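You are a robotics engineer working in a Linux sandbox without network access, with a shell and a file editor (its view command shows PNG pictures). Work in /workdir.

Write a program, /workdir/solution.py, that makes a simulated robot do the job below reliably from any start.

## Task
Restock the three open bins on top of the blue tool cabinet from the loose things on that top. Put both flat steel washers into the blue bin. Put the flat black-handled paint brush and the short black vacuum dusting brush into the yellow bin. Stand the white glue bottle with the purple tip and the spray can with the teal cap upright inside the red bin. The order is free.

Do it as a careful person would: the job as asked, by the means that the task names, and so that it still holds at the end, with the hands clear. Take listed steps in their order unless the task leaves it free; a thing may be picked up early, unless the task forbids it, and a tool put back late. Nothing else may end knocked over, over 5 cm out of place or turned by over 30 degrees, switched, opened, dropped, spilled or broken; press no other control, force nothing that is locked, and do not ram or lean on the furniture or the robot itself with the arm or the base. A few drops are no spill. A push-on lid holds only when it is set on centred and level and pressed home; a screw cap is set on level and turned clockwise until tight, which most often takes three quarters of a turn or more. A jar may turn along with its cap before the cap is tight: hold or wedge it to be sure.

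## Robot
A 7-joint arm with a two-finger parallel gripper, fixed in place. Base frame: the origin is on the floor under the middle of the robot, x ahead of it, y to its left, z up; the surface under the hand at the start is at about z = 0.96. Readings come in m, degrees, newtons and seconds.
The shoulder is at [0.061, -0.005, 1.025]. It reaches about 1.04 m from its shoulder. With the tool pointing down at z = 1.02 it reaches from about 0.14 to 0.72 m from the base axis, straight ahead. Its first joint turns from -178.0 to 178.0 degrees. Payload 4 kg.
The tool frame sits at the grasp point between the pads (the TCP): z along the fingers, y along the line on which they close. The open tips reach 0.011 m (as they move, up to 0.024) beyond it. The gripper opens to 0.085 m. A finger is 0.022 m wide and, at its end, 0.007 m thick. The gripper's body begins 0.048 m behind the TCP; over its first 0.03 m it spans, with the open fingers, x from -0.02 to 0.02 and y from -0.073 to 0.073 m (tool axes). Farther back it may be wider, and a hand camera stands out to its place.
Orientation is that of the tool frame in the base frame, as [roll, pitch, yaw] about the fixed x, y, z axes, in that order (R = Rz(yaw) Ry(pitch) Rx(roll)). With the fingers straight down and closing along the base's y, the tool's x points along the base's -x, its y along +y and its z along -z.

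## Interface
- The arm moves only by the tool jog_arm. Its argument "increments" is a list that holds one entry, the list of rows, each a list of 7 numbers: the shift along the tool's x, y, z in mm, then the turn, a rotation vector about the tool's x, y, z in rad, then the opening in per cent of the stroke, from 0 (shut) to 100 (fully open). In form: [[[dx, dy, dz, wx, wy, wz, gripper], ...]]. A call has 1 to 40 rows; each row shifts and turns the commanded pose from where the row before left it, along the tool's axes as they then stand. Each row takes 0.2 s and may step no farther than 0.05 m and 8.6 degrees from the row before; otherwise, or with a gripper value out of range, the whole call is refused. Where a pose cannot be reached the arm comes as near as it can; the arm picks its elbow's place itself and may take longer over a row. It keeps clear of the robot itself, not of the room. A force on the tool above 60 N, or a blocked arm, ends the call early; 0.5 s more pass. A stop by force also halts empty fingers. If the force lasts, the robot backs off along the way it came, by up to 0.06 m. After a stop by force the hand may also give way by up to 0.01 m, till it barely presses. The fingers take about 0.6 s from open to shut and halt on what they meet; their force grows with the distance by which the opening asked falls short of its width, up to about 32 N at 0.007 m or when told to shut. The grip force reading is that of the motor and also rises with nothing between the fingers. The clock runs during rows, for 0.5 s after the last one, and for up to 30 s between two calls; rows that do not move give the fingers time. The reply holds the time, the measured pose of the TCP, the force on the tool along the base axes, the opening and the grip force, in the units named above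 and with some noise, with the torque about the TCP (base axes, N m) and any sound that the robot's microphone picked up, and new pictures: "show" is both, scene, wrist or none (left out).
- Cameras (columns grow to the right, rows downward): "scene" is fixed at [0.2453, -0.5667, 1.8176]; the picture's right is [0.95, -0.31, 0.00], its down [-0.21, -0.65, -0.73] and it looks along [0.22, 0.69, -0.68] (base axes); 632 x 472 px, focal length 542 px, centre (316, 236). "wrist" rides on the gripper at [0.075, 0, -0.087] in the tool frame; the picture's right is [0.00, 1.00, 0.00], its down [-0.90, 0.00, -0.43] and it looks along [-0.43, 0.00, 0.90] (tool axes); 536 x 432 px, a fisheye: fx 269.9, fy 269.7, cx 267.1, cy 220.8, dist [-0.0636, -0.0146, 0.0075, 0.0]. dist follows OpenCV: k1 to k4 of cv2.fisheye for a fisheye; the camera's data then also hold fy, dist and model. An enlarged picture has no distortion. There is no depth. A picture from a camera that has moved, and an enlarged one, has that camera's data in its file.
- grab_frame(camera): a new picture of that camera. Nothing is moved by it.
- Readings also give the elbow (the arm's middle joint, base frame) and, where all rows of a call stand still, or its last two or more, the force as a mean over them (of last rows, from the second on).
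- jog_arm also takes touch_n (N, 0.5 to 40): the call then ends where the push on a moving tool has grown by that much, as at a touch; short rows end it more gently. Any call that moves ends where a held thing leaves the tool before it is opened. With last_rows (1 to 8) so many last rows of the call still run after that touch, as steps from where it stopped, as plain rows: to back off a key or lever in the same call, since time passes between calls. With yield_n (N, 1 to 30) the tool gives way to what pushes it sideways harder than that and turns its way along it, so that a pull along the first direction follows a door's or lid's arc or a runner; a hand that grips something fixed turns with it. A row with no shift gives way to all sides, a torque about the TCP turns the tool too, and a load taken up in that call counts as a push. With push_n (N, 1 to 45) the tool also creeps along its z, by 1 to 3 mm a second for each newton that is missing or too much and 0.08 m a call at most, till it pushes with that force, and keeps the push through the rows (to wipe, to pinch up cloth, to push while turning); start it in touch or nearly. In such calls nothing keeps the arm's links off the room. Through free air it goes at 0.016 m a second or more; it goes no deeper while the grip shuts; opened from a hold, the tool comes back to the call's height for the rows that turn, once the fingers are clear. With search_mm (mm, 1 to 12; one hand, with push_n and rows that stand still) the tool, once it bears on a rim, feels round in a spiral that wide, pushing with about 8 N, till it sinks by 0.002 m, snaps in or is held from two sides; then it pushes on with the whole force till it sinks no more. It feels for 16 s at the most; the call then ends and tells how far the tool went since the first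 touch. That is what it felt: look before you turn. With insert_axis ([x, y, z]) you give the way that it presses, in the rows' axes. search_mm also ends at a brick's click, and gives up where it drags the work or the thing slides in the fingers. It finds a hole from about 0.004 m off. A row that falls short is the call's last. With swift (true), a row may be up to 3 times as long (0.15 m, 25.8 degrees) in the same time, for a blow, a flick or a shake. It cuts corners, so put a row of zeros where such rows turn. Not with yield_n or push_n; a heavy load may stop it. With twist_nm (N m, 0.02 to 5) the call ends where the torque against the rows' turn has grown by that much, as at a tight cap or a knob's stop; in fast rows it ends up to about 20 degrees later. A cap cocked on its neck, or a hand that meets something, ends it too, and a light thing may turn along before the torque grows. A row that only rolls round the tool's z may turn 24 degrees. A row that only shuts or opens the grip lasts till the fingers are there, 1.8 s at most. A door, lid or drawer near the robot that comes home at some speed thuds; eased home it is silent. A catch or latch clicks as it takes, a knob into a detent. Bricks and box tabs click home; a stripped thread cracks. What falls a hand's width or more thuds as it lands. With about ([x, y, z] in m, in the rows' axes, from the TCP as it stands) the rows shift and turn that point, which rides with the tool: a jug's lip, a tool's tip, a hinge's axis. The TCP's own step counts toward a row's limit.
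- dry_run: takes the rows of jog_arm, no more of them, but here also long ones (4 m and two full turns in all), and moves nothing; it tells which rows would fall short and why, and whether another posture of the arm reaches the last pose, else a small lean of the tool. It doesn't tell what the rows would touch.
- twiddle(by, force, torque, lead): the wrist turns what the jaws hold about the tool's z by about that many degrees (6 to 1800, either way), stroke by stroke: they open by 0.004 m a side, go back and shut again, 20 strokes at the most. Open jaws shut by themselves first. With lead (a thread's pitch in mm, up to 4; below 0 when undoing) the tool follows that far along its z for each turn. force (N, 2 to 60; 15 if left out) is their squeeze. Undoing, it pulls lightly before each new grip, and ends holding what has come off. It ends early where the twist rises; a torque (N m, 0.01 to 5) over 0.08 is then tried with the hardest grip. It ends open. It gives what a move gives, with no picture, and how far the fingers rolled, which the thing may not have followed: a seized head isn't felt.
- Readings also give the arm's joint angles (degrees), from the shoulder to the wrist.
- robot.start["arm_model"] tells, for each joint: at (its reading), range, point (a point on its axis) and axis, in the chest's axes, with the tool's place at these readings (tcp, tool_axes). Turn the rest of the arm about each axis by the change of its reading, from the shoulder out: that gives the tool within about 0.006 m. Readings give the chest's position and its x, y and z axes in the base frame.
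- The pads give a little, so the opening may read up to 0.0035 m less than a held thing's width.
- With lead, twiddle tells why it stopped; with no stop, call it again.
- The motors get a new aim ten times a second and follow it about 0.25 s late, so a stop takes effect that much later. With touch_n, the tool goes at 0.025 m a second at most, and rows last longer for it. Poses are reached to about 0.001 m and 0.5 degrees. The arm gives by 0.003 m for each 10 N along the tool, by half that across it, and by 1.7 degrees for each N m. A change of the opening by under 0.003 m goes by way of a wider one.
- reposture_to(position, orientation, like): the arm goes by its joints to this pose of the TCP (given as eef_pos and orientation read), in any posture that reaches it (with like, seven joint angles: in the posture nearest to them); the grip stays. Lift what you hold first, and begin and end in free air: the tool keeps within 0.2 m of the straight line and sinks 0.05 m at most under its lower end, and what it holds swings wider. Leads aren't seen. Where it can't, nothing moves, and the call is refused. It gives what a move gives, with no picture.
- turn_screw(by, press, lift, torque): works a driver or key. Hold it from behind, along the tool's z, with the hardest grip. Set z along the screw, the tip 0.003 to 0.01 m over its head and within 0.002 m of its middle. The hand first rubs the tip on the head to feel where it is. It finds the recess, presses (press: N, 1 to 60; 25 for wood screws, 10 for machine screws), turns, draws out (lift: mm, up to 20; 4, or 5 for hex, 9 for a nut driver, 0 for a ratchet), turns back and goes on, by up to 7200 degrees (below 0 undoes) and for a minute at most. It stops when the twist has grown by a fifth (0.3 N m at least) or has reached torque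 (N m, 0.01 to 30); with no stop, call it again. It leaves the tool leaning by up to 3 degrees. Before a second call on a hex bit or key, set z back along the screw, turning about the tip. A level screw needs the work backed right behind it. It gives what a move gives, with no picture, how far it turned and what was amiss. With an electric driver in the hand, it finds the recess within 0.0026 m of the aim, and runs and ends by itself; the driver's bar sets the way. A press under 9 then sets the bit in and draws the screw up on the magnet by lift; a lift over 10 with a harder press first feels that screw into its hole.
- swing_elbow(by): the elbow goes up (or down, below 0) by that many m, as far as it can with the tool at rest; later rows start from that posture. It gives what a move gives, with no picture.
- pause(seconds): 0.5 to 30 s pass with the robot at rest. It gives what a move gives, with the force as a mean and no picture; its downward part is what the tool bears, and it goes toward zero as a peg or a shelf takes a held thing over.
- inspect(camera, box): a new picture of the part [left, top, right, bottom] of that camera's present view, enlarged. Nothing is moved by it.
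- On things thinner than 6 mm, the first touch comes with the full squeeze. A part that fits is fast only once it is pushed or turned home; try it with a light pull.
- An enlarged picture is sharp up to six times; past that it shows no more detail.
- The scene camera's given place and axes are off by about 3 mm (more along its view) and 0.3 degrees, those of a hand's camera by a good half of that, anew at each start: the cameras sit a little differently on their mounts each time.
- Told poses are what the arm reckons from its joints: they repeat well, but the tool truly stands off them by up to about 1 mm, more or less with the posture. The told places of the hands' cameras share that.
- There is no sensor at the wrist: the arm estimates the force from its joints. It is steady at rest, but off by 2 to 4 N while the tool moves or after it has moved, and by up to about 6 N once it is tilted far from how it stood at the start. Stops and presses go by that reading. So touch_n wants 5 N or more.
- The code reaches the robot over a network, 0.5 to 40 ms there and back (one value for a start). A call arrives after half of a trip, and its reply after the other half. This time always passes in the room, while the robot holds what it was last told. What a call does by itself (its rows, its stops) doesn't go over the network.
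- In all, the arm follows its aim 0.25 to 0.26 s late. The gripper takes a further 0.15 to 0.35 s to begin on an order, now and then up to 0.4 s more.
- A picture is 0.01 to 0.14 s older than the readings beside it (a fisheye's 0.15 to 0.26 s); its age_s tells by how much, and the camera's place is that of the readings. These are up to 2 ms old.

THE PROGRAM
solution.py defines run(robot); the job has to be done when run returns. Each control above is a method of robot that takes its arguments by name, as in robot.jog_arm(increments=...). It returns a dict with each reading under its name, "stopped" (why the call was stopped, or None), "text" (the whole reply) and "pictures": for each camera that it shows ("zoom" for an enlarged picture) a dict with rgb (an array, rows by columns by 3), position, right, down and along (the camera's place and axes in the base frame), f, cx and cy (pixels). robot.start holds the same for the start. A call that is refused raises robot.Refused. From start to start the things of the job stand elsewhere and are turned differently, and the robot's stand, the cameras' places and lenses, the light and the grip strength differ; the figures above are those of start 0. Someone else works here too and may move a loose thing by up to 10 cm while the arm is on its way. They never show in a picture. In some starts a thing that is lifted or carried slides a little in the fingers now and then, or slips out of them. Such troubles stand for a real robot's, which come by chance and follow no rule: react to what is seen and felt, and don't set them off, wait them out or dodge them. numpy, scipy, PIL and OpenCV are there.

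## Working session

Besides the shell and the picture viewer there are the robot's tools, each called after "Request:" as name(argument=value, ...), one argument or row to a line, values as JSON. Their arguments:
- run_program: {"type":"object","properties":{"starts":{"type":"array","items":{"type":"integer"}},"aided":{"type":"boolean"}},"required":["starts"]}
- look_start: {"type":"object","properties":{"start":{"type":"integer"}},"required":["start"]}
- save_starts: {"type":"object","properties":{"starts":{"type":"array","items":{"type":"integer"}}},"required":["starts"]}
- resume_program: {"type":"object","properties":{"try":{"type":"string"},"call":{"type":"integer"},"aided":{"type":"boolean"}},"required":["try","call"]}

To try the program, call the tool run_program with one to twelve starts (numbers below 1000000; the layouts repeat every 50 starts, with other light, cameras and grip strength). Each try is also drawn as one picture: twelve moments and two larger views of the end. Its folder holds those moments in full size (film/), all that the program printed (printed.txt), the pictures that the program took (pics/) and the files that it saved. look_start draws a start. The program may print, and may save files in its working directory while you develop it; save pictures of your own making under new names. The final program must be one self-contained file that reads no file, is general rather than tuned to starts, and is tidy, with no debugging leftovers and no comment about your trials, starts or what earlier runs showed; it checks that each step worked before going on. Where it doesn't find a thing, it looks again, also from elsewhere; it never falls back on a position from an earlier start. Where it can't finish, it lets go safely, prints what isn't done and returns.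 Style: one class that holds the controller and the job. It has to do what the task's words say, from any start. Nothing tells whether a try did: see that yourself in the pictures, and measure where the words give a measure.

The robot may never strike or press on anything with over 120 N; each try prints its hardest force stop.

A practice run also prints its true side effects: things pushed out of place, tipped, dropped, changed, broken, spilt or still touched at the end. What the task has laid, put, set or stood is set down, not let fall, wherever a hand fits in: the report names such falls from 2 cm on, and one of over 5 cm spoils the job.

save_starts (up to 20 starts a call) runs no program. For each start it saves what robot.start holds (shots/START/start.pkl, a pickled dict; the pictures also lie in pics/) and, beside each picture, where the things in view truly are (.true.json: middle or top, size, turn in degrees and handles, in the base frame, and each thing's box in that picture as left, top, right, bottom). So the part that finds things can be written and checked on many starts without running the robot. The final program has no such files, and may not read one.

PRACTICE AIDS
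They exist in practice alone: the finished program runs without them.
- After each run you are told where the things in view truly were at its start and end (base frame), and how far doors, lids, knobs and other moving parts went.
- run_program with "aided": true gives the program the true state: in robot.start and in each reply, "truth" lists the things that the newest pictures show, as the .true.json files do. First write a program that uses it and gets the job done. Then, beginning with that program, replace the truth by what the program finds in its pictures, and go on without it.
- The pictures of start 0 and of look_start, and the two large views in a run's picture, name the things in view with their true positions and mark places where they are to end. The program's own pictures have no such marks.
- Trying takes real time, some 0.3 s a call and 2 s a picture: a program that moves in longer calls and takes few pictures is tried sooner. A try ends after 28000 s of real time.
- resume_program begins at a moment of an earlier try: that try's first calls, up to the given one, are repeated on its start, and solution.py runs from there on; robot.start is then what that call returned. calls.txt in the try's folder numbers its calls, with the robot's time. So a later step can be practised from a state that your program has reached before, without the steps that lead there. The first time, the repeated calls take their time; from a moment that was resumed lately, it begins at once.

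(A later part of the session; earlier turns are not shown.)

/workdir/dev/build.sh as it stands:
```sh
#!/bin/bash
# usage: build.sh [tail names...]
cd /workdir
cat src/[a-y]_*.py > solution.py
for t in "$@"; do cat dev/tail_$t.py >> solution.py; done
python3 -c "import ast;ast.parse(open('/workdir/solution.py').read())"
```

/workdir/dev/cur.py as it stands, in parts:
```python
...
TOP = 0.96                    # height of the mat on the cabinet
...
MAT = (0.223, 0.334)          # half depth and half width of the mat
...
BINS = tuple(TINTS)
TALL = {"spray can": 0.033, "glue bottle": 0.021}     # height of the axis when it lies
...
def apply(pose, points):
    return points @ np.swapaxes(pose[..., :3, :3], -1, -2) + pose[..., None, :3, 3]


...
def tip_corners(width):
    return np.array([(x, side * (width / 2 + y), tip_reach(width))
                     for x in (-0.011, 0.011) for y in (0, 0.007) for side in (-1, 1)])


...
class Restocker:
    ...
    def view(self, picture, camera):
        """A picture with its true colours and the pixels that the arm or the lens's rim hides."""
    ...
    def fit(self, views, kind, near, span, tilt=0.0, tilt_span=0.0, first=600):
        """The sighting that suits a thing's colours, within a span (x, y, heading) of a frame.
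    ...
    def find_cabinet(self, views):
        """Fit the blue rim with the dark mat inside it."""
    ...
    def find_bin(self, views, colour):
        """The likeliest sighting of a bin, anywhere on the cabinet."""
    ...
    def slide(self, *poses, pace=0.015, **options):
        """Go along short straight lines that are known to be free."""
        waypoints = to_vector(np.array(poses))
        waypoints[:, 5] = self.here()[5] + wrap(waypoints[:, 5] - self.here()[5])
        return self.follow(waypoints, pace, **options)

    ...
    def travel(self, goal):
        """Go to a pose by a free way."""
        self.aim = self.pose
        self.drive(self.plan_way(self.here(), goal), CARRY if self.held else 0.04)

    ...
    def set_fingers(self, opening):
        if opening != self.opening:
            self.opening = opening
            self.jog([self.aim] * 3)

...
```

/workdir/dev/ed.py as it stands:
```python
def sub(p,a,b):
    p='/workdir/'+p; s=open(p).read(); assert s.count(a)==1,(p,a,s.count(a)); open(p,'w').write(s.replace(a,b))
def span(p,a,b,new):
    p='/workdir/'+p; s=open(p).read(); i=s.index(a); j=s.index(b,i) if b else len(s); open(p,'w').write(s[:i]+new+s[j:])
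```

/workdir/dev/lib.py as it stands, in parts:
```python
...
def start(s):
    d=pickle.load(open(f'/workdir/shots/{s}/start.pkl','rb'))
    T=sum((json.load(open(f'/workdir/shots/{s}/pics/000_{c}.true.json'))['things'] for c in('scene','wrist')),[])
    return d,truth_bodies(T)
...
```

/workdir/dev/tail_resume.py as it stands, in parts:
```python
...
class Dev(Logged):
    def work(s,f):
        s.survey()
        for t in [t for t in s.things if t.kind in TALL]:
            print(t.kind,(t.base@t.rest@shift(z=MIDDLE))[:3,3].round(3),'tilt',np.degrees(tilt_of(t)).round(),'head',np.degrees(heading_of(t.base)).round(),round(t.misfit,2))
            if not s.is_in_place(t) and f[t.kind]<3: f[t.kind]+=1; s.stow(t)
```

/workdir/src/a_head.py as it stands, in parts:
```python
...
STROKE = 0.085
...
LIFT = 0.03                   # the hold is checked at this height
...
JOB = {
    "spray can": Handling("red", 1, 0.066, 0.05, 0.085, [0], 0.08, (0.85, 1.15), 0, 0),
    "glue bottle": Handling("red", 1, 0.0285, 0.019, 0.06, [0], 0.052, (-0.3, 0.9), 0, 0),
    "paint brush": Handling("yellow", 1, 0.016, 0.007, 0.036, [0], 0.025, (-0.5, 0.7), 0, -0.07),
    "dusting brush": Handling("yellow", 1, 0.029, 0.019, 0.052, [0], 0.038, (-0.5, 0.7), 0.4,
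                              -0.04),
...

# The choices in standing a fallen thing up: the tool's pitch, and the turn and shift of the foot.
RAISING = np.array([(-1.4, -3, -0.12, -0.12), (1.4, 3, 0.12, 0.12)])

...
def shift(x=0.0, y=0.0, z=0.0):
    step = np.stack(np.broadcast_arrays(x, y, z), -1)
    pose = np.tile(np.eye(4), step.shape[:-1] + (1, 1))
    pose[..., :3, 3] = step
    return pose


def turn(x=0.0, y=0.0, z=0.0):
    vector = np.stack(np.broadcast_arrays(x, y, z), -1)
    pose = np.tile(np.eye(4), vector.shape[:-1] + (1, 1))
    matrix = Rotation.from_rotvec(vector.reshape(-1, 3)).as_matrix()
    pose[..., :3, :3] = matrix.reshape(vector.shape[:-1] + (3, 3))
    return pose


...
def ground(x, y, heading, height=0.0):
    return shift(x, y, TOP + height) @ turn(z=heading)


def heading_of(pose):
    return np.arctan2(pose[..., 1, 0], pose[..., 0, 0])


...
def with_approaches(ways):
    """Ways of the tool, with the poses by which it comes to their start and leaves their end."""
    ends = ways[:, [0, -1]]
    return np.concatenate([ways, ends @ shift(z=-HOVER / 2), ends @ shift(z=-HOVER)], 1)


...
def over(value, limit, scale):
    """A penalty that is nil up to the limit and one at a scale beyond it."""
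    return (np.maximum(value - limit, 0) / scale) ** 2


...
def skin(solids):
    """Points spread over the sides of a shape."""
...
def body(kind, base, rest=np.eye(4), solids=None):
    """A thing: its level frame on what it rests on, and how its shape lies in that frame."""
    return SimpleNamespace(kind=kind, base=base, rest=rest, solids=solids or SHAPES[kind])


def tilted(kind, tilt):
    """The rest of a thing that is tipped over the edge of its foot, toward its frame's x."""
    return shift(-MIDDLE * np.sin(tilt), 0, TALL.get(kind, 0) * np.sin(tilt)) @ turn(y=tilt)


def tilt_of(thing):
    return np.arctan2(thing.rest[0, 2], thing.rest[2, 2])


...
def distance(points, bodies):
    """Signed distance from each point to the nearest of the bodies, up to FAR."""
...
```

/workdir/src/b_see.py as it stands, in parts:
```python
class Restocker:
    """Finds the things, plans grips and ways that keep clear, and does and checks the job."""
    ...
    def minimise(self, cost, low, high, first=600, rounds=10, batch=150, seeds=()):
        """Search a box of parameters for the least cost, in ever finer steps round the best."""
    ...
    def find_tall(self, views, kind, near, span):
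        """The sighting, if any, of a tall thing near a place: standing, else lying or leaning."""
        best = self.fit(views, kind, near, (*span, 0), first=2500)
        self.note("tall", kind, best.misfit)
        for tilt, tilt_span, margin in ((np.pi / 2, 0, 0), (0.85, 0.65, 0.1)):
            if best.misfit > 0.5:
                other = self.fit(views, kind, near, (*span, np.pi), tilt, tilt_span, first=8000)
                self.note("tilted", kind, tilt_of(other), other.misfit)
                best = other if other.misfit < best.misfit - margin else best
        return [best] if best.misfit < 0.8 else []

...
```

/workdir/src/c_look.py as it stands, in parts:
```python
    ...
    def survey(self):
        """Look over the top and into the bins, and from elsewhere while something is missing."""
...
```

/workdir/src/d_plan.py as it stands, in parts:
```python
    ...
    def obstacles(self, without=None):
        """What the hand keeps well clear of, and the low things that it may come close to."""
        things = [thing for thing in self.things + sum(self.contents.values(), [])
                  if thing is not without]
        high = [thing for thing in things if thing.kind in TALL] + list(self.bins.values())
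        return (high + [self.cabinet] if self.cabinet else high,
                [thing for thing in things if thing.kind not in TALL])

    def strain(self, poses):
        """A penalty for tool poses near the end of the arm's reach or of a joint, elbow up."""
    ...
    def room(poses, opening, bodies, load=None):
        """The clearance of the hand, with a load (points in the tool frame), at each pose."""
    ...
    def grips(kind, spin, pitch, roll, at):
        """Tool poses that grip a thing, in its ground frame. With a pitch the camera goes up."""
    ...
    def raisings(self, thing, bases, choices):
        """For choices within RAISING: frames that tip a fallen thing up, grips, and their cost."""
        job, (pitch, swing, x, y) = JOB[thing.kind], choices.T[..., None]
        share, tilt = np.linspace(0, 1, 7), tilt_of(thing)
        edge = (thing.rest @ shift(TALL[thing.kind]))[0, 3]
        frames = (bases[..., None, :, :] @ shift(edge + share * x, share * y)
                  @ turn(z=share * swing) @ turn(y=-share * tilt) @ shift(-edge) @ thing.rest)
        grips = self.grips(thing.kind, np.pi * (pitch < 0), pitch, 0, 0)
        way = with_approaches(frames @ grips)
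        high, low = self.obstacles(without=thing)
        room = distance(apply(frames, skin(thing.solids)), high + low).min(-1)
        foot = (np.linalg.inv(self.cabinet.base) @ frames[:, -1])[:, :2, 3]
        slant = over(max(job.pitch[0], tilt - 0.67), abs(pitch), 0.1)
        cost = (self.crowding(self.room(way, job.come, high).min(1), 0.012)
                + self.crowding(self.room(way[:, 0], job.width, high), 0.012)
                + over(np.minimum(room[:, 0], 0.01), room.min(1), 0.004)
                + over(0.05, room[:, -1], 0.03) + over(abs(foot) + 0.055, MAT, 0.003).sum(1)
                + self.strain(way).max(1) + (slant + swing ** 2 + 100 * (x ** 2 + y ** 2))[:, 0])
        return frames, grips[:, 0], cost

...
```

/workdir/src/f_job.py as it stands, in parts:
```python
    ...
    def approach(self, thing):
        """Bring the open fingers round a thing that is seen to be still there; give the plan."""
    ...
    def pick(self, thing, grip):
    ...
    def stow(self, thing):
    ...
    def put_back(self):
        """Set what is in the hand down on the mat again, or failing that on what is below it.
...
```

```bash
cd /workdir; python3 - <<'E'
import sys; sys.path.insert(0,'dev')
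from ed import *
A,B,C,D,F='src/a_head.py','src/b_see.py','src/c_look.py','src/d_plan.py','src/f_job.py'
sub(A,'''# The choices in standing a fallen thing up: the tool's pitch, and the turn and shift of the foot.
RAISING = np.array([(-1.4, -3, -0.12, -0.12), (1.4, 3, 0.12, 0.12)])''','''# The choices in standing a fallen thing up: the tool's pitch, how far the fingers stay short of
# a full grip, and the turn and shift of the foot.
RAISING = np.array([(-1.4, 0, -3, -0.12, -0.12), (1.4, 0.009, 3, 0.12, 0.12)])''')
sub(D,'job, (pitch, swing, x, y) =','job, (pitch, short, swing, x, y) =')
sub(D,'grips = self.grips(thing.kind, np.pi * (pitch < 0), pitch, 0, 0)','grips = self.grips(thing.kind, np.pi * (pitch < 0), pitch, 0, 0) @ shift(z=-short)')
sub(D,'''        slant = over(max(job.pitch[0], tilt - 0.67), abs(pitch), 0.1)
''','''        effort = (over(max(job.pitch[0], tilt - 0.67), abs(pitch), 0.1) + short / 0.002
                  + swing ** 2 + 100 * (x ** 2 + y ** 2))
''')
sub(D,'(slant + swing ** 2 + 100 * (x ** 2 + y ** 2))[:, 0]','effort[:, 0]')
E
dev/build.sh; cp solution.py dev/cur.py; cp dev/final_v4.py solution.py
grep -E "BIN" runs/059*/notes.txt | head -3
cat > dev/tlean.py <<'E'
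import sys,pickle; sys.path.insert(0,'dev')
from cur import *
st=pickle.load(open('shots/31/start.pkl','rb'))
r=Restocker(SimpleNamespace(start=st))
r.cabinet=body('cabinet',ground(0.633,0.08,0))
r.bins={'red':body('bin',ground(0.71,-0.14,0)),'blue':body('bin',ground(0.75,0.075,np.radians(82))),'yellow':body('bin',ground(0.707,0.3,0))}
can=body('spray can',ground(0.755,-0.144,0))
def case(kind,x,y,h,t):
    g=body(kind,ground(x,y,np.radians(h)),tilted(kind,np.radians(t))); r.things=[g]+([can] if kind!='spray can' else [])
    ch,c=r.minimise(lambda t:r.raisings(g,g.base,t)[2],*RAISING)
    (fr,),(gr,),_=r.raisings(g,g.base,ch[None]); way=with_approaches((fr@gr)[None])[0]; hi=r.obstacles(g)[0]
    print(kind,x,y,h,t,'->',ch.round(3),round(c,1),'room',(1000*r.room(way,JOB[kind].come,hi)).round().astype(int),round(1000*r.room(way[0],JOB[kind].width,hi)),'strain',r.strain(way).max().round(1))
case('glue bottle',0.548,-0.159,0,64)
case('glue bottle',0.548,-0.159,0,62.5)
case('glue bottle',0.55,-0.14,25,55)
case('glue bottle',0.565,-0.14,0,40)
case('glue bottle',0.63,-0.14,180,45)
case('glue bottle',0.65,-0.17,-90,20)
case('glue bottle',0.65,-0.11,90,20)
case('glue bottle',0.675,-0.14,0,25)
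case('spray can',0.545,-0.14,0,55)
case('spray can',0.645,-0.14,180,55)
case('spray can',0.76,-0.14,0,30)
E
python3 dev/tlean.py
```

```text
    [12] BIN red [0.708, -0.138] 0.54
    [13] BIN blue [0.749, 0.075] 82.064
    [13] BIN yellow [0.706, 0.3] 0.159
glue bottle 0.548 -0.159 0 64 -> [1.4   0.009 0.565 0.048 0.01 ] 31.8 room [ 0 12 24 39 40 40 40  2 40 19 40] -1 strain 0.0
glue bottle 0.548 -0.159 0 62.5 -> [ 1.4    0.009 -1.129  0.039  0.047] 21.2 room [ 0  7 32 40 40 40 40  3 40 22 40] 2 strain 0.1
glue bottle 0.55 -0.14 25 55 -> [-1.085e+00  0.000e+00 -8.000e-03  1.500e-02 -1.000e-03] 0.1 room [10 24 31 37 40 40 40 14 40 32 40] 14 strain 0.0
glue bottle 0.565 -0.14 0 40 -> [ 0.898  0.     0.001 -0.     0.   ] 0.0 room [19 22 30 40 40 40 40 32 40 40 40] 34 strain 0.0
glue bottle 0.63 -0.14 180 45 -> [-0.11   0.     1.332  0.116 -0.119] 4.9 room [19 18 12 15 20 10 40 30 40 40 40] 29 strain 0.0
glue bottle 0.65 -0.17 -90 20 -> [ 0.902  0.002 -0.037  0.003  0.003] 1.9 room [11 10 10 10 10 12 15 22 29 33 40] 14 strain 0.0
glue bottle 0.65 -0.11 90 20 -> [-0.     0.     0.637 -0.005  0.071] 35.1 room [15 20 26 31 36 40 39 33 40 40 40] 15 strain 29.1
glue bottle 0.675 -0.14 0 25 -> [ 0.969  0.    -0.008  0.025  0.002] 0.6 room [20 25 30 31 30 30 28 33 38 40 40] 11 strain 0.0
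spray can 0.545 -0.14 0 55 -> [1.017 0.    0.235 0.045 0.016] 0.3 room [14 25 36 40 40 40 40 20 40 35 40] 14 strain 0.0
spray can 0.645 -0.14 180 55 -> [ 0.755  0.005  1.737  0.113 -0.048] 24.5 room [10  6 14 14  9  7  7 12 34 31 40] 6 strain 11.6
spray can 0.76 -0.14 0 30 -> [ 0.909  0.    -0.003 -0.025 -0.   ] 0.7 room [15 15 15 15 15 13  8 26 18 40 29] 23 strain 0.0
```

```bash
cd /workdir; python3 - <<'E'
import sys; sys.path.insert(0,'dev')
from ed import *
A,B,C,D,F='src/a_head.py','src/b_see.py','src/c_look.py','src/d_plan.py','src/f_job.py'
sub(A,'''# The choices in standing a fallen thing up: the tool's pitch, how far the fingers stay short of
# a full grip, and the turn and shift of the foot.
RAISING = np.array([(-1.4, 0, -3, -0.12, -0.12), (1.4, 0.009, 3, 0.12, 0.12)])''','''# The choices in standing a fallen thing up: the tool's spin round it and its pitch, how far the
# fingers stay short of a full grip, and the turn and shift of the foot.
RAISING = np.array([(-1.5, -1.4, 0, -3, -0.12, -0.12), (1.5, 1.4, 0.007, 3, 0.12, 0.12)])''')
sub(D,'job, (pitch, short, swing, x, y) =','job, (spin, pitch, short, swing, x, y) =')
sub(D,'self.grips(thing.kind, np.pi * (pitch < 0), pitch, 0, 0) @','self.grips(thing.kind, spin + np.pi * (pitch < 0), pitch, 0, 0) @')
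sub(D,'+ swing ** 2 + 100 * (x ** 2 + y ** 2))','+ 3 * (spin * tilt) ** 2 + swing ** 2 + 100 * (x ** 2 + y ** 2))')
sub(F,'''                                     *RAISING)''','''                                     *RAISING, 1200, 20)''')
E
dev/build.sh; cp solution.py dev/cur.py; cp dev/final_v4.py solution.py
sed -i 's/\*RAISING)/*RAISING,1200,20)/; s/^from cur import \*/from cur import *; np.set_printoptions(suppress=True)/' dev/tlean.py; python3 dev/tlean.py; cat dev/traise.py | head -40; cat dev/tail_fall.py | head -50
```

```text
glue bottle 0.548 -0.159 0 64 -> [-0.137  1.167  0.007  0.294  0.032 -0.009] 10.8 room [ 2  8 20 38 40 40 40  6 40 25 40] 2 strain 0.0
glue bottle 0.548 -0.159 0 62.5 -> [-0.213  1.117  0.007  0.319  0.031 -0.006] 7.8 room [ 3 10 23 40 40 40 40 10 40 31 40] 4 strain 0.0
glue bottle 0.55 -0.14 25 55 -> [ 0.067 -1.043  0.     0.014  0.014 -0.005] 0.0 room [12 24 30 35 40 40 40 15 40 34 40] 13 strain 0.0
glue bottle 0.565 -0.14 0 40 -> [ 0.     0.832  0.    -0.    -0.    -0.   ] 0.0 room [19 21 30 40 40 40 40 32 40 40 40] 34 strain 0.0
glue bottle 0.63 -0.14 180 45 -> [ 0.824 -0.801  0.     0.718  0.032  0.004] 2.4 room [11 19 27 34 21 14 14 20 26 23 40] 17 strain 0.0
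glue bottle 0.65 -0.17 -90 20 -> [ 0.131 -1.16   0.     0.111  0.009  0.013] 0.5 room [14 13 13 13 12 13 14 25 25 38 32] 12 strain 0.0
glue bottle 0.65 -0.11 90 20 -> [-0.244  1.162  0.    -0.187 -0.009 -0.015] 0.7 room [11 19 19 22 22 23 15 33 24 40 28] 10 strain 0.0
glue bottle 0.675 -0.14 0 25 -> [ 0.     0.698  0.    -0.107  0.025  0.003] 0.5 room [20 26 31 31 30 28 26 27 39 37 40] 13 strain 0.0
spray can 0.545 -0.14 0 55 -> [-0.     0.956  0.     0.055  0.03  -0.001] 0.1 room [13 28 39 40 40 40 40 18 40 33 40] 12 strain 0.0
spray can 0.645 -0.14 180 55 -> [ 0.031  0.777  0.006  1.663  0.111 -0.049] 24.3 room [10  8 16 12  7  7  7 12 31 30 40] 6 strain 11.7
spray can 0.76 -0.14 0 30 -> [-0.149  0.892  0.     0.14   0.022  0.004] 0.6 room [14 13 13 12 13 13  8 21 18 40 30] 17 strain 0.0
from replay import *
def one(a):
    s,kind=a; d,T=start(s); R=Restocker(types.SimpleNamespace(start=d)); cab,bins,things=LAY[s]; rng=np.random.default_rng(s)
    R.cabinet=body('cabinet',cab.base); R.bins={c:body('bin',b.base) for c,b in bins.items()}
    R.things=[body(t.kind,t.base,t.rest) for t in things if t.kind not in('spray can',kind)]
    o=[t for t in things if t.kind==kind][0]; rest=lying(TALL[kind])@shift(z=-MIDDLE); hi,lo=R.obstacles()
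    for _ in range(3000):
        b=ground(*(o.base[:2,3]+rng.normal(0,0.06,2)),rng.uniform(-np.pi,np.pi))
        if distance(apply(b@rest,skin(SHAPES[kind])),hi).min()>0 and (abs((np.linalg.inv(cab.base)@b)[:2,3])<MAT).all(): break
    th=body(kind,b,rest); R.things.append(th)
    pr=lambda: R.minimise(lambda tries: R.raisings(th, th.base, tries)[2], *RAISING)
    c0=pr()[1]; c1=c0;c=0
    if c0>15:
        t,m,c=R.plan_drag(th)
        if c<30: th.base=m@th.base; c1=pr()[1]
    return round(np.degrees(heading_of(b))),c0,c,c1
if __name__=='__main__':
    from multiprocessing import Pool
    for kind in TALL:
        O=Pool(2).map(one,[(s,kind) for s in range(30)])
        print(kind,'ok',sum(o[3]<=30 for o in O),'of',len(O)); print(' '.join(f"[{o[0]} {o[1]:.0f}"+(f" d{o[2]:.0f} {o[3]:.0f}]" if o[2] else ']') for o in sorted(O)))


class Dev(Logged):
    def run(s):
        s.survey()
        rng=np.random.default_rng(int(s.robot.start['pictures']['scene']['rgb'].sum()))
        kind=KIND
        try:
            if kind=='glue bottle': s.stow([t for t in s.things if t.kind=='spray can'][0])
            th=[t for t in s.things if t.kind==kind][0]
            grip,_=s.approach(th); s.pick(th,grip)
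            hi,lo=s.obstacles(); A=rng.uniform(-np.pi,np.pi,60); F=ground(*th.base[:2,3],0)
            room=distance(apply(F@turn(z=A)@lying(0.05),skin(th.solids)),hi).min(-1)
            inside=(abs((np.linalg.inv(s.cabinet.base)@F@turn(z=A)@shift(0.17))[:,:2,3])<MAT).all(1)
            G=shift(z=0.035)@F@turn(z=A)@turn(y=0.6)@turn(z=-A)@turn(z=heading_of(th.base))@grip
            k=np.argmax(np.minimum(room,0.005)+np.minimum(s.room(G,STROKE,hi),0.005)-0.01*np.maximum(s.strain(G),1)+inside)
            s.slide(G[k]); s.held=None; s.set_fingers(STROKE); s.slide(shift(z=0.1)@s.aim)
            print('toppled toward',round(np.degrees(A[k])))
        except RuntimeError as e: print('preamble',e)
        real=s.is_done; s.is_done=lambda t: t.kind!=kind or real(t)
        for _ in range(3):
            try: s.work(dict.fromkeys(JOB,0)); break
            except RuntimeError as e:
                print(e)
                if s.held: s.put_back()
KIND='spray can'
```

```bash
cd /workdir; echo v4; (cd dev; python3 traise.py 2>&1 | grep -E " ok |Error"); python3 - <<'E'
import sys; sys.path.insert(0,'dev')
from ed import *
D='src/d_plan.py'
sub(D,'''        effort = (over(''','''        tips = apply(way[:, 0], tip_corners(job.come))[..., 2].min(-1) - TOP
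        effort = (over(''')
sub(D,'+ self.strain(way).max(1) + effort[:, 0])','+ over(0.005, tips, 0.001) + self.strain(way).max(1) + effort[:, 0])')
E
dev/build.sh; cp solution.py dev/cur.py; echo new; (cd dev; python3 traise.py 2>&1 | grep -E " ok |Error"); dev/build.sh log resume
```

```text
v4
spray can ok 28 of 30
glue bottle ok 30 of 30
new
spray can ok 30 of 30
glue bottle ok 30 of 30
```

Request:
resume_program(
  try="057_start2031",
  call=125,
)

```text
start 2031: the program ran to its end; ended at 316 s after 75 calls; force stops 0; side effects: none; picture: runs/060_start2031/film.png
truly, at the start (base frame, m): washer middle [0.47, -0.054, 0.961], turned -4.0 degrees; parts bin middle [0.75, 0.075, 1.022], turned -8.0 degrees; washer middle [0.444, 0.026, 0.961], turned -170.0 degrees; black-handled paint brush middle [0.461, 0.152, 0.966], turned 24.0 degrees; parts bin middle [0.707, 0.3, 1.022], turned -90.0 degrees; black dusting brush attachment middle [0.508, 0.302, 0.979], turned -87.0 degrees; glue bottle middle [0.534, 0.005, 1.047], turned 117.0 degrees; parts bin top [0.707, -0.14, 0.964], turned -90.0 degrees; contact cleaner can middle [0.451, -0.183, 1.041], turned -55.0 degrees; lid middle [0.451, -0.183, 1.113], turned -55.0 degrees
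truly, at the end (base frame, m): washer middle [0.47, -0.054, 0.961], turned -4.0 degrees; parts bin middle [0.75, 0.075, 1.022], turned -8.0 degrees; washer middle [0.444, 0.026, 0.961], turned -170.0 degrees; black-handled paint brush middle [0.461, 0.152, 0.966], turned 24.0 degrees; parts bin middle [0.707, 0.3, 1.022], turned -90.0 degrees; black dusting brush attachment middle [0.508, 0.302, 0.979], turned -87.0 degrees; glue bottle middle [0.653, -0.126, 1.051], turned 77.0 degrees; parts bin top [0.708, -0.14, 0.964], turned -90.0 degrees; contact cleaner can middle [0.754, -0.144, 1.045], turned 26.0 degrees; lid middle [0.754, -0.144, 1.117], turned 26.0 degrees; top tool cabinet drawer middle [0.508, 0.08, 0.841], slid to 0.0 (shut 0.0, open 0.375); parts bin middle [0.708, -0.14, 1.022], turned -90.0 degrees
truly, parts that move: top tool cabinet drawer slides from 0 (shut) to 375 (open) mm: 0 at the start, 0 to 0 on the way, 0 at the end
spray can [ 0.756 -0.145  1.048] tilt 0.0 head 0.0 0.3
glue bottle [ 0.548 -0.161  1.02 ] tilt 62.0 head 4.0 0.12
Not done: 1 spray can for the red bin.
Not done: 1 paint brush for the yellow bin.
Not done: 1 dusting brush for the yellow bin.
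Not done: 2 washer for the blue bin.
```

```bash
cd /workdir; cp dev/final_v4.py solution.py; grep -E -A8 "raise" runs/060*/notes.txt | cut -c1-210 | head -24
```

```text
    [18] raise glue bottle [-0.18, 1.002, 0.007, -0.648, 0.011, -0.011] 8.18
#35 jog_arm 3  t 241.0 [0.5203, -0.1528, 1.2183] [179.9, -25.2, -18.0] F [0.5, 1.3, -0.1] w 0.0605 0.0 q [-1, 6, 21, 74, -3, 75, 3]  
    [18] way [0.0, 0.0, 0.0, 0.0, 0.0, 0.0, 0.0, 0.0, 0.0, 0.0, 0.0, 0.0] 0.0 0.17
#36 jog_arm 8  t 243.2 [0.6028, -0.1449, 1.1199] [170.9, 4.9, -1.5] F [-1.5, -1.6, -0.4] w 0.0605 0.1 q [-4, 41, 18, 35, -2, 108, 17]  
#37 jog_arm 14 {'touch_n': 8} t 246.5 [0.5975, -0.1539, 1.0612] [170.9, 4.9, -1.5] F [0.3, -0.1, 0.0] w 0.0605 0.1 q [-2, 39, 20, 50, -2, 95, 17]  
#38 jog_arm 3  t 248.2 [0.5976, -0.1541, 1.0615] [170.8, 4.8, -1.5] F [1.6, -2.2, 1.5] w 0.0293 28.9 q [-2, 38, 20, 50, -2, 95, 17]  
#39 jog_arm 38  t 256.4 [0.4632, -0.1541, 1.1145] [-179.9, -57.3, -43.2] F [1.1, 0.1, -1.6] w 0.0293 28.8 q [8, -8, 2, 128, 74, 42, -101]  
#40 jog_arm 8 {'touch_n': 6} t 258.2 [0.4627, -0.1539, 1.1107] [-179.6, -57.7, -43.5] F [2.0, 0.2, -0.1] w 0.0293 28.4 q [8, -7, 1, 129, 76, 42, -103] stopped in row 7: the force on the tool changed by as much 
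#41 jog_arm 3  t 259.7 [0.4627, -0.1539, 1.1107] [-179.6, -57.7, -43.5] F [2.1, -0.3, -0.2] w 0.0595 0.0 q [8, -7, 1, 129, 76, 42, -103]  
```

```bash
cd /workdir; python3 - <<'E'
import glob,re,numpy as np
M={}; hi=[]
for f in sorted(glob.glob('runs/0[3-5]*/notes.txt')):
    L=open(f).read().split('\n')
    for i,l in enumerate(L):
        m=re.search(r'\] tall (spray can|glue bottle) ([\d.]+)$',l)
        if m:
            v=float(m[2]); M.setdefault(m[1],[]).append(v)
            n=re.search(r'lying .* ([\d.]+)$',L[i+1])
            if 0.5<v<0.8 and n and float(n[1])>v: hi.append((f[5:-10],m[1][:4],v))
for k,v in M.items(): print(k,len(v),np.histogram(v,[0,.1,.2,.3,.4,.5,.6,.7,.8,9])[0])
print(hi[:40])
E
```

```text
spray can 723 [ 96 195 195 161  29   3   0   0  44]
glue bottle 711 [118 295 151  61  26  29   0   8  23]
[('037_start208', 'glue', 0.518), ('037_start208', 'spra', 0.516), ('037_start208', 'spra', 0.521), ('037_start208', 'spra', 0.54), ('040_start223', 'glue', 0.734), ('040_start223', 'glue', 0.553), ('040_start223', 'glue', 0.562), ('040_start223', 'glue', 0.798), ('040_start223', 'glue', 0.515), ('040_start223', 'glue', 0.506), ('040_start223', 'glue', 0.539), ('040_start223', 'glue', 0.549), ('040_start223', 'glue', 0.512), ('040_start223', 'glue', 0.547), ('040_start223', 'glue', 0.508), ('040_start223', 'glue', 0.515), ('040_start223', 'glue', 0.743), ('040_start223', 'glue', 0.527), ('040_start223', 'glue', 0.577), ('040_start223', 'glue', 0.534), ('040_start223', 'glue', 0.57), ('040_start223', 'glue', 0.76), ('040_start223', 'glue', 0.561), ('040_start223', 'glue', 0.543), ('040_start223', 'glue', 0.555), ('040_start223', 'glue', 0.579), ('040_start223', 'glue', 0.585), ('040_start223', 'glue', 0.514), ('047_start1016', 'glue', 0.575)]
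```

```bash
cd /workdir; cat > dev/tlean2.py <<'E'
import sys,pickle,re; sys.path.insert(0,'dev')
from cur import *
def one(run):
    try: st,log=pickle.load(open(f'runs/{run}/log.pkl','rb'))
    except Exception as e: return run,str(e)[:30]
    r=Restocker(SimpleNamespace(start=st)); pairs=[]; w=None
    for n,k,rep in log:
        if 'eef_pos' in rep: r.reading=rep; w=None
        elif n=='grab_frame':
            v=r.view(rep['pictures'][k['camera']],k['camera'])
            if k['camera']=='wrist': w=v
            elif w: pairs.append(([w,v],r.reading))
        if len(pairs)>=9: break
    r.cabinet=r.find_cabinet(pairs[0][0]); allv=[v for p,_ in pairs[:5] for v in p]
    for c in BINS: r.bins[c]=r.find_bin(allv,c)
    out=[]
    for kind in TALL:
        t=r.fit(allv,kind,r.cabinet.base,(*MAT,0),first=2500); o=[]
        for p,rd in pairs[:8]:
            a=r.fit(p,kind,t.base,(.13,.13,0),first=2500); b=r.fit(p,kind,t.base,(.13,.13,np.pi),0.85,0.65,first=8000)
            o.append(f'{a.misfit:.2f}/{b.misfit:.2f}'+('!' if a.misfit>0.5 and b.misfit<min(a.misfit-0.1,0.8) else ''))
        out.append(kind[:4]+' '+' '.join(o))
    return run,'\n   '.join(out)
if __name__=='__main__':
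    from multiprocessing import Pool
    for run,o in Pool(2).map(one,['037_start208','040_start223','047_start1016']): print(run,'\n  ',o)
E
python3 dev/tlean2.py
```

```text
037_start208 
   spra 0.07/0.29 0.26/0.43 0.28/0.29 0.59/0.85 0.78/0.72 0.08/0.17 0.14/0.10 0.32/0.67
   glue 0.07/0.11 0.21/0.29 0.25/0.28 0.45/0.47 0.96/0.30! 0.11/0.10 0.09/0.07 0.11/0.10
040_start223 
   spra 0.11/0.17 0.28/0.29 0.27/0.30 0.28/0.28 0.29/0.28 0.10/0.20 0.15/0.23 0.26/0.63
   glue 0.12/0.13 0.29/0.30 0.28/0.27 0.28/0.30 0.28/0.30 0.20/0.44 0.29/0.70 0.85/0.53!
047_start1016 
   spra 0.26/0.38 1.29/1.26 0.23/0.23 0.37/0.45 1.31/1.26 0.06/0.17 0.17/0.84 0.19/0.85
   glue 0.09/0.07 1.26/1.23 0.28/0.30 0.29/0.28 0.59/0.62 0.08/0.11 0.24/0.24 0.28/0.27
```

```bash
cd /workdir; python3 - <<'E'
import sys; sys.path.insert(0,'dev')
from ed import *
B='src/b_see.py'
sub(B,'for tilt, tilt_span, margin in ((np.pi / 2, 0, 0), (0.85, 0.65, 0.1)):','for tilt, tilt_span, handicap in ((np.pi / 2, 0, 0), (0.85, 0.65, 0.2)):')
sub(B,'''                best = other if other.misfit < best.misfit - margin else best
''','''                other.misfit += handicap
                best = min(best, other, key=lambda fit: fit.misfit)
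''')
E
cat > dev/tail_prop.py <<'E'


class Dev(Logged):
    def run(s):
        s.survey()
        rng=np.random.default_rng(int(s.robot.start['pictures']['scene']['rgb'].sum()))
        kind=list(TALL)[rng.integers(2)]
        try:
            if kind=='glue bottle': s.stow([t for t in s.things if t.kind=='spray can'][0])
            th=[t for t in s.things if t.kind==kind][0]
            grip,_=s.approach(th); s.pick(th,grip); s.slide(shift(z=LIFT)@s.aim)
            hi,lo=s.obstacles(); n=200; A=rng.uniform(-.4,.4,n); R=s.bins['red'].base
            F=ground(R[0,3]-0.1165-rng.uniform(0.08,0.14)+rng.uniform(-.01,.01,n),R[1,3]+rng.uniform(-.04,.04,n),0*A)
            U=shift(z=0.012)@F@turn(z=heading_of(th.base))@grip
            G=shift(z=0.02)@F@turn(z=A)@turn(y=0.5)@turn(z=-A)@turn(z=heading_of(th.base))@grip
            room=distance(apply(F,skin(th.solids)),hi+lo).min(-1)
            k=np.argmax(np.minimum(room,0.01)+np.minimum(s.room(G,STROKE,hi),0.01)-0.01*np.maximum(s.strain(G)+s.strain(U),1))
            s.travel(U[k]); s.slide(G[k]); s.held=None; s.set_fingers(STROKE); s.slide(s.aim@shift(z=-0.06))
        except RuntimeError as e:
            print('preamble',e)
            if s.held: s.put_back()
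        real=s.is_done; s.is_done=lambda t: t.kind!=kind or real(t)
        up=s.stand_up
        def told(t,l):
            print('raise',t.kind,'tilt',round(np.degrees(tilt_of(t))),'head',round(np.degrees(heading_of(t.base)))); return up(t,l)
        s.stand_up=told
        for _ in range(3):
            try: s.work(Counter()); break
            except RuntimeError as e:
                print(e)
                if s.held: s.put_back()
E
dev/build.sh log prop
```

```text
(no output)
```

Request:
run_program(
  starts=[2012,2015,2018,2019,2029,2035],
  aided=true,
)

```text
start 2012: the program ran to its end; ended at 224 s after 149 calls; force stops 0; side effects: none; picture: runs/061_start2012/film.png
truly, at the start (base frame, m): washer middle [0.54, -0.038, 0.961], turned -173.0 degrees; parts bin middle [0.707, 0.08, 1.022], turned -90.0 degrees; washer middle [0.435, 0.167, 0.961], turned 160.0 degrees; black-handled paint brush middle [0.535, 0.145, 0.966], turned 174.0 degrees; parts bin middle [0.707, 0.3, 1.022], turned -90.0 degrees; black dusting brush attachment middle [0.508, 0.302, 0.979], turned -87.0 degrees; glue bottle middle [0.438, -0.061, 1.047], turned -87.0 degrees; parts bin top [0.707, -0.14, 0.964], turned -90.0 degrees; contact cleaner can middle [0.463, -0.205, 1.041], turned 87.0 degrees; lid middle [0.463, -0.205, 1.113], turned 87.0 degrees
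truly, at the end (base frame, m): washer middle [0.54, -0.038, 0.961], turned -173.0 degrees; parts bin middle [0.707, 0.08, 1.022], turned -90.0 degrees; washer middle [0.435, 0.167, 0.961], turned 160.0 degrees; black-handled paint brush middle [0.535, 0.145, 0.966], turned 174.0 degrees; parts bin middle [0.707, 0.3, 1.022], turned -90.0 degrees; black dusting brush attachment middle [0.508, 0.302, 0.979], turned -87.0 degrees; glue bottle middle [0.654, -0.125, 1.051], turned -77.0 degrees; parts bin top [0.708, -0.14, 0.964], turned -90.0 degrees; contact cleaner can middle [0.754, -0.141, 1.045], turned 52.0 degrees; lid middle [0.754, -0.141, 1.117], turned 52.0 degrees; parts bin middle [0.708, -0.14, 1.022], turned -90.0 degrees
truly, parts that move: top tool cabinet drawer slides from 0 (shut) to 375 (open) mm: 0 at the start, 0 to 0 on the way, 0 at the end; second tool cabinet drawer slides from 0 (shut) to 375 (open) mm: 0 at the start, 0 to 0 on the way, 0 at the end
raise glue bottle tilt 90 head 14

start 2015: the program ran to its end; ended at 224 s after 148 calls; force stops 0; side effects: none; picture: runs/061_start2015/film.png
truly, at the start (base frame, m): washer middle [0.474, 0.038, 0.961], turned -22.0 degrees; parts bin middle [0.741, 0.029, 1.022], turned 4.0 degrees; washer middle [0.621, -0.083, 0.961], turned 14.0 degrees; black-handled paint brush middle [0.592, 0.036, 0.966], turned -180.0 degrees; parts bin middle [0.757, 0.25, 1.022], turned -90.0 degrees; black dusting brush attachment middle [0.558, 0.252, 0.979], turned -87.0 degrees; glue bottle middle [0.57, -0.126, 1.047], turned 174.0 degrees; contact cleaner can middle [0.568, -0.215, 1.041], turned -122.0 degrees; lid middle [0.568, -0.215, 1.113], turned -122.0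 degrees
truly, at the end (base frame, m): washer middle [0.474, 0.038, 0.961], turned -22.0 degrees; parts bin middle [0.742, 0.029, 1.022], turned 4.0 degrees; washer middle [0.621, -0.083, 0.961], turned 14.0 degrees; black-handled paint brush middle [0.594, 0.068, 0.966], turned 147.0 degrees; parts bin middle [0.757, 0.25, 1.022], turned -90.0 degrees; black dusting brush attachment middle [0.558, 0.252, 0.979], turned -87.0 degrees; glue bottle middle [0.711, -0.176, 1.051], turned 170.0 degrees; parts bin top [0.757, -0.19, 0.964], turned -90.0 degrees; contact cleaner can middle [0.806, -0.191, 1.045], turned -161.0 degrees; lid middle [0.806, -0.191, 1.117], turned -161.0 degrees; parts bin middle [0.757, -0.19, 1.022], turned -90.0 degrees
truly, parts that move: top tool cabinet drawer slides from 0 (shut) to 375 (open) mm: 0 at the start, 0 to 0 on the way, 0 at the end; second tool cabinet drawer slides from 0 (shut) to 375 (open) mm: 0 at the start, 0 to 0 on the way, 0 at the end; third tool cabinet drawer slides from 0 (shut) to 375 (open) mm: 0 at the start, 0 to 0 on the way, 0 at the end
raise glue bottle tilt 90 head 93

start 2018: the program ran to its end; ended at 286 s after 165 calls; force stops 0; side effects: none; picture: runs/061_start2018/film.png
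truly, at the start (base frame, m): washer middle [0.472, 0.126, 0.961], turned -127.0 degrees; parts bin middle [0.707, 0.03, 1.022], turned -90.0 degrees; washer middle [0.436, 0.088, 0.961], turned 128.0 degrees; black-handled paint brush middle [0.541, 0.091, 0.966], turned -175.0 degrees; parts bin middle [0.707, 0.25, 1.022], turned -90.0 degrees; black dusting brush attachment middle [0.508, 0.252, 0.979], turned -87.0 degrees; glue bottle middle [0.424, -0.021, 1.047], turned 111.0 degrees; parts bin top [0.665, -0.165, 0.964], turned 88.0 degrees; contact cleaner can middle [0.464, -0.259, 1.041], turned 56.0 degrees; lid middle [0.464, -0.259, 1.113], turned 56.0 degrees
truly, at the end (base frame, m): washer middle [0.472, 0.126, 0.961], turned -127.0 degrees; parts bin middle [0.707, 0.03, 1.022], turned -90.0 degrees; washer middle [0.436, 0.088, 0.961], turned 128.0 degrees; black-handled paint brush middle [0.541, 0.091, 0.966], turned -175.0 degrees; parts bin middle [0.707, 0.25, 1.022], turned -90.0 degrees; black dusting brush attachment middle [0.508, 0.252, 0.979], turned -87.0 degrees; glue bottle middle [0.627, -0.145, 1.051], turned -139.0 degrees; parts bin top [0.675, -0.164, 0.964], turned 86.0 degrees; contact cleaner can middle [0.716, -0.166, 1.045], turned 49.0 degrees; lid middle [0.716, -0.166, 1.117], turned 49.0 degrees; parts bin middle [0.675, -0.164, 1.022], turned 86.0 degrees; top tool cabinet drawer middle [0.508, 0.03, 0.841], slid to 0.0 (shut 0.0, open 0.375)
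truly, parts that move: top tool cabinet drawer slides from 0 (shut) to 375 (open) mm: 0 at the start, 0 to 0 on the way, 0 at the end; second tool cabinet drawer slides from 0 (shut) to 375 (open) mm: 0 at the start, 0 to 0 on the way, 0 at the end
raise glue bottle tilt 90 head 38
raise glue bottle tilt 90 head 40
raise glue bottle tilt 90 head 40

start 2019: the program ran to its end; ended at 257 s after 157 calls; force stops 0; side effects: none; picture: runs/061_start2019/film.png
truly, at the start (base frame, m): washer middle [0.562, -0.036, 0.961], turned -125.0 degrees; parts bin middle [0.657, 0.08, 1.022], turned -90.0 degrees; washer middle [0.452, 0.148, 0.961], turned -131.0 degrees; black-handled paint brush middle [0.531, 0.2, 0.966], turned -90.0 degrees; parts bin middle [0.657, 0.3, 1.022], turned -90.0 degrees; black dusting brush attachment middle [0.458, 0.302, 0.979], turned -87.0 degrees; glue bottle middle [0.459, -0.053, 1.047], turned -125.0 degrees; contact cleaner can middle [0.481, -0.164, 1.041], turned -153.0 degrees; lid middle [0.481, -0.164, 1.113], turned -153.0 degrees
truly, at the end (base frame, m): washer middle [0.562, -0.036, 0.961], turned -125.0 degrees; parts bin middle [0.657, 0.08, 1.022], turned -90.0 degrees; washer middle [0.452, 0.148, 0.961], turned -131.0 degrees; black-handled paint brush middle [0.531, 0.2, 0.966], turned -90.0 degrees; parts bin middle [0.657, 0.3, 1.022], turned -90.0 degrees; black dusting brush attachment middle [0.458, 0.302, 0.979], turned -87.0 degrees; glue bottle middle [0.602, -0.126, 1.051], turned -105.0 degrees; parts bin top [0.658, -0.14, 0.964], turned -90.0 degrees; contact cleaner can middle [0.704, -0.142, 1.045], turned -152.0 degrees; lid middle [0.704, -0.142, 1.117],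 turned -152.0 degrees; parts bin middle [0.658, -0.14, 1.022], turned -90.0 degrees
truly, parts that move: top tool cabinet drawer slides from 0 (shut) to 375 (open) mm: 0 at the start, 0 to 0 on the way, 0 at the end; second tool cabinet drawer slides from 0 (shut) to 375 (open) mm: 0 at the start, 0 to 0 on the way, 0 at the end
raise glue bottle tilt 90 head 29
raise glue bottle tilt 90 head 29

start 2029: the program ran to its end; ended at 581 s after 294 calls; force stops 0; side effects: glue tipped; picture: runs/061_start2029/film.png
truly, at the start (base frame, m): washer middle [0.509, -0.141, 0.961], turned -71.0 degrees; parts bin middle [0.707, 0.03, 1.022], turned -90.0 degrees; washer middle [0.413, 0.018, 0.961], turned -135.0 degrees; black-handled paint brush middle [0.581, 0.15, 0.966], turned -90.0 degrees; parts bin middle [0.707, 0.25, 1.022], turned -90.0 degrees; black dusting brush attachment middle [0.508, 0.252, 0.979], turned -87.0 degrees; glue bottle middle [0.535, 0.038, 1.047], turned -98.0 degrees; parts bin top [0.698, -0.199, 0.964], turned -101.0 degrees; contact cleaner can middle [0.488, -0.258, 1.041], turned 17.0 degrees; lid middle [0.488, -0.258, 1.113], turned 17.0 degrees
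truly, at the end (base frame, m): washer middle [0.509, -0.141, 0.961], turned -71.0 degrees; parts bin middle [0.707, 0.03, 1.022], turned -90.0 degrees; washer middle [0.413, 0.018, 0.961], turned -135.0 degrees; black-handled paint brush middle [0.581, 0.15, 0.966], turned -90.0 degrees; parts bin middle [0.707, 0.25, 1.022], turned -90.0 degrees; black dusting brush attachment middle [0.508, 0.252, 0.979], turned -87.0 degrees; glue bottle middle [0.558, -0.204, 1.019], turned -69.0 degrees; parts bin top [0.715, -0.201, 0.964], turned -100.0 degrees; contact cleaner can middle [0.76, -0.209, 1.045], turned -13.0 degrees; lid middle [0.76, -0.209, 1.117], turned -13.0 degrees; parts bin middle [0.715, -0.201, 1.022], turned -100.0 degrees; top tool cabinet drawer middle [0.508, 0.03, 0.841], slid to 0.0 (shut 0.0, open 0.375)
truly, parts that move: top tool cabinet drawer slides from 0 (shut) to 375 (open) mm: 0 at the start, 0 to 0 on the way, 0 at the end; second tool cabinet drawer slides from 0 (shut) to 375 (open) mm: 0 at the start, 0 to 0 on the way, 0 at the end
raise glue bottle tilt 90 head 2
raise glue bottle tilt 90 head 2
raise glue bottle tilt 90 head 0
raise glue bottle tilt 90 head 2
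raise glue bottle tilt 90 head -1
raise glue bottle tilt 90 head 16
raise glue bottle tilt 90 head 16
the hand has no room to stand the glue bottle up
raise glue bottle tilt 90 head 25
raise glue bottle tilt 90 head 17
raise glue bottle tilt 90 head 13
raise glue bottle tilt 90 head 17
raise glue bottle tilt 90 head 18
raise glue bottle tilt 90 head 20
raise glue bottle tilt 90 head 20
the hand has no room to stand the glue bottle up
raise glue bottle tilt 90 head 19
raise glue bottle tilt 90 head 21
raise glue bottle tilt 90 head 22
raise glue bottle tilt 90 head 25
raise glue bottle tilt 90 head 19
raise glue bottle tilt 90 head 28
raise glue bottle tilt 90 head 28
the hand has no room to stand the glue bottle up

start 2035: the program ran to its end; ended at 388 s after 248 calls; force stops 0; side effects: contact cleaner tipped; contact cleaner/cap was pushed out of place; contact cleaner/cap came off; picture: runs/061_start2035/film.png
truly, at the start (base frame, m): washer middle [0.51, 0.144, 0.961], turned -45.0 degrees; parts bin middle [0.704, -0.033, 1.022], turned -84.0 degrees; washer middle [0.477, 0.034, 0.961], turned 168.0 degrees; black-handled paint brush middle [0.631, 0.1, 0.966], turned -90.0 degrees; parts bin middle [0.757, 0.2, 1.022], turned -90.0 degrees; black dusting brush attachment middle [0.558, 0.202, 0.979], turned -87.0 degrees; glue bottle middle [0.518, -0.058, 1.047], turned 0.0 degrees; parts bin top [0.757, -0.24, 0.964], turned -90.0 degrees; contact cleaner can middle [0.574, -0.3, 1.041], turned -79.0 degrees; lid middle [0.574, -0.3, 1.113], turned -79.0 degrees
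truly, at the end (base frame, m): washer middle [0.51, 0.144, 0.961], turned -45.0 degrees; parts bin middle [0.708, -0.024, 1.022], turned -92.0 degrees; washer middle [0.477, 0.034, 0.961], turned 168.0 degrees; black-handled paint brush middle [0.631, 0.1, 0.966], turned -90.0 degrees; parts bin middle [0.757, 0.2, 1.022], turned -90.0 degrees; black dusting brush attachment middle [0.558, 0.202, 0.979], turned -87.0 degrees; glue bottle middle [0.518, -0.058, 1.047], turned 0.0 degrees; parts bin top [0.769, -0.237, 0.964], turned -94.0 degrees; contact cleaner can middle [0.526, -0.267, 0.993], turned -90.0 degrees; lid middle [0.603, -0.133, 0.993], turned -41.0 degrees; parts bin middle [0.769, -0.237, 1.022], turned -94.0 degrees; top tool cabinet drawer middle [0.558, -0.02, 0.841], slid to 0.0 (shut 0.0, open 0.375)
truly, parts that move: top tool cabinet drawer slides from 0 (shut) to 375 (open) mm: 0 at the start, 0 to 0 on the way, 0 at the end; second tool cabinet drawer slides from 0 (shut) to 375 (open) mm: 0 at the start, 0 to 0 on the way, 0 at the end
the spray can slid in the fingers
raise spray can tilt 90 head 56
raise spray can tilt 90 head 48
raise spray can tilt 90 head 52
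raise spray can tilt 90 head 58
raise spray can tilt 90 head 50
raise spray can tilt 90 head 55
raise spray can tilt 90 head 58
the fingers do not get round the spray can
raise spray can tilt 90 head 58
the fingers do not get round the spray can
```

```bash
cd /workdir; cp dev/final_v4.py solution.py; for s in 2029 2018; do echo $s; grep -E "tall glue|tilted|raise|drag|stopped|heard" runs/061_start$s/notes.txt | sed -E 's/ q \[[^]]*\]//; s/the force on the tool changed.*got/TOUCH/; s/glue bottle //' | cut -c1-175 | sed -n 6,32p; done; grep -E "heard|raise" runs/061_start2035/notes.txt | sed -E 's/ q \[[^]]*\]//' | cut -c1-220 | head -5
```

```text
2029
    [35] tall 1.163
    [36] tilted 1.571 0.755
    [36] tilted 1.065 0.096
    [37] tall 0.535
    [37] tilted 1.571 0.317
    [40] raise [-0.308, 1.273, 0.007, -0.997, 0.031, -0.028] 232.715
    [48] drag [0.0, 0.196, 0.429, 0.172, -0.062, 0.199, -0.108, 1.309, 0.0, -0.819, 0.097, -0.052] 3.798
#109 jog_arm 14 {'touch_n': 8} t 156.1 [0.5043, -0.2124, 1.0512] [170.5, -24.6, 10.6] F [-1.7, -1.3, 0.8] w 0.0029 0.0 stopped in row 10: TOUCH 
    [49] tall 0.545
    [49] tilted 1.571 0.306
    [51] raise [-0.211, -1.304, 0.005, 1.094, 0.004, -0.005] 130.289
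    [58] drag [0.0, 0.386, 0.214, 0.013, -0.104, -0.007, -0.087, 1.202, 0.0, -1.04, 0.117, -0.016] 3.454
#117 jog_arm 14 {'touch_n': 8} t 178.4 [0.5164, -0.2098, 1.0586] [179.3, -12.6, 22.2] F [-0.2, 0.2, -0.5] w 0.0023 0.1 stopped in row 9: TOUCH 
    [58] tall 0.62
    [58] tilted 1.571 0.326
    [61] raise [-0.216, 1.313, 0.007, -1.135, 0.008, 0.002] 162.299
    [70] drag [0.0, 0.407, -0.205, 0.068, -0.106, 0.023, 0.308, -1.4, 0.005, 0.693, 0.12, 0.095] 8.833
#125 jog_arm 14 {'touch_n': 8} t 203.5 [0.5116, -0.2062, 1.0553] [176.1, 12.0, 23.1] F [0.8, -0.3, 1.0] w 0.0029 0.1 stopped in row 9: TOUCH 
    [70] tall 0.556
    [70] tilted 1.571 0.309
    [73] raise [-0.209, -1.303, 0.007, -0.683, 0.05, 0.12] 116.954
    [83] drag [0.0, -1.142, 0.232, -0.169, -0.061, 0.04, -0.038, 1.389, 0.001, 0.536, 0.081, -0.02] 2.258
#133 jog_arm 14 {'touch_n': 8} t 229.6 [0.5159, -0.2094, 1.0559] [-170.4, -13.1, -65.4] F [-0.8, -0.1, 0.7] w 0.0041 0.1 stopped in row 9: TOUCH 
    [83] tall 0.589
    [83] tilted 1.571 0.326
    [87] raise [-0.215, -1.316, 0.004, -1.601, 0.005, -0.001] 95.562
    [97] drag [0.0, -0.994, 0.58, 0.218, -0.104, -0.139, 0.082, 1.4, 0.0, -1.402, 0.113, 0.089] 9.633
2018
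    [35] tall 1.457
    [35] tilted 1.571 0.25
    [36] tall 1.062
    [36] tilted 1.571 0.199
    [39] raise [-0.463, 1.4, 0.007, -1.276, 0.067, 0.01] 45.612
    [47] drag [0.0, -1.162, -0.242, 0.08, -0.034, 0.017, -0.091, 1.398, 0.0, 0.08, 0.063, -0.089] 3.139
#111 jog_arm 9 {'touch_n': 6} t 160.1 [0.4562, -0.1275, 1.0279] [175.4, 13.6, -66.5] F [-0.2, -0.5, 0.6] w 0.0037 0.1 stopped in row 7: TOUCH 
    [47] tall 1.115
    [47] tilted 1.571 0.2
    [50] raise [-0.399, -1.4, 0.007, 0.168, 0.044, -0.055] 23.93
    [58] drag [0.0, 0.475, -0.2, -0.012, -0.033, 0.006, -0.057, -1.4, 0.002, 0.162, 0.093, -0.049] 3.325
#121 jog_arm 9 {'touch_n': 6} t 191.6 [0.4514, -0.1337, 1.0274] [-179.4, 11.4, 27.1] F [0.3, 0.0, 1.5] w 0.0028 0.0 stopped in row 7: TOUCH 
    [59] tall 1.118
    [59] tilted 1.571 0.22
    [62] raise [-0.412, 1.4, 0.007, 0.309, 0.047, -0.049] 12.779
#134 jog_arm 8 {'touch_n': 6} t 225.6 [0.4548, -0.2024, 1.1081] [178.9, -80.4, 35.2] F [2.8, -2.4, 1.6] w 0.0297 38.9 stopped in row 4: TOUCH 
    [62] tall 0.141
    [66] tall 0.122
    [66] tall 0.171
#156 jog_arm 29 {'touch_n': 6} t 274.3 [0.6219, -0.1443, 1.1159] [-179.6, -19.9, -4.6] F [-0.2, -0.6, -1.3] w 0.0292 38.8 stopped in row 22: TOUCH 
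#158 jog_arm 13 {'touch_n': 6} t 277.0 [0.6222, -0.1442, 1.1155] [-179.7, -19.8, -4.6] F [-0.2, 0.2, -0.9] w 0.0292 38.9 stopped in row 5: TOUCH 
    [75] tall 0.117
#98 jog_arm 38 {'touch_n': 25} t 149.4 [0.6058, -0.1854, 1.0159] [178.9, -44.2, 41.7] F [-1.3, -1.6, -1.7] w 0.0651 34.2 stopped in row 17: the force on the tool changed by as much as was asked; the commanded pose now li
    [52] raise spray can [-0.37, 1.388, 0.003, -0.025, 0.04, 0.011] 4.815
    [55] raise spray can [-0.041, -1.4, 0.0, 0.036, 0.057, -0.01] 0.397
    [58] raise spray can [-0.086, -1.4, 0.0, -0.016, 0.048, 0.002] 1.582
    [61] raise spray can [-0.462, 1.365, 0.001, 0.07, 0.045, 0.015] 4.886
```

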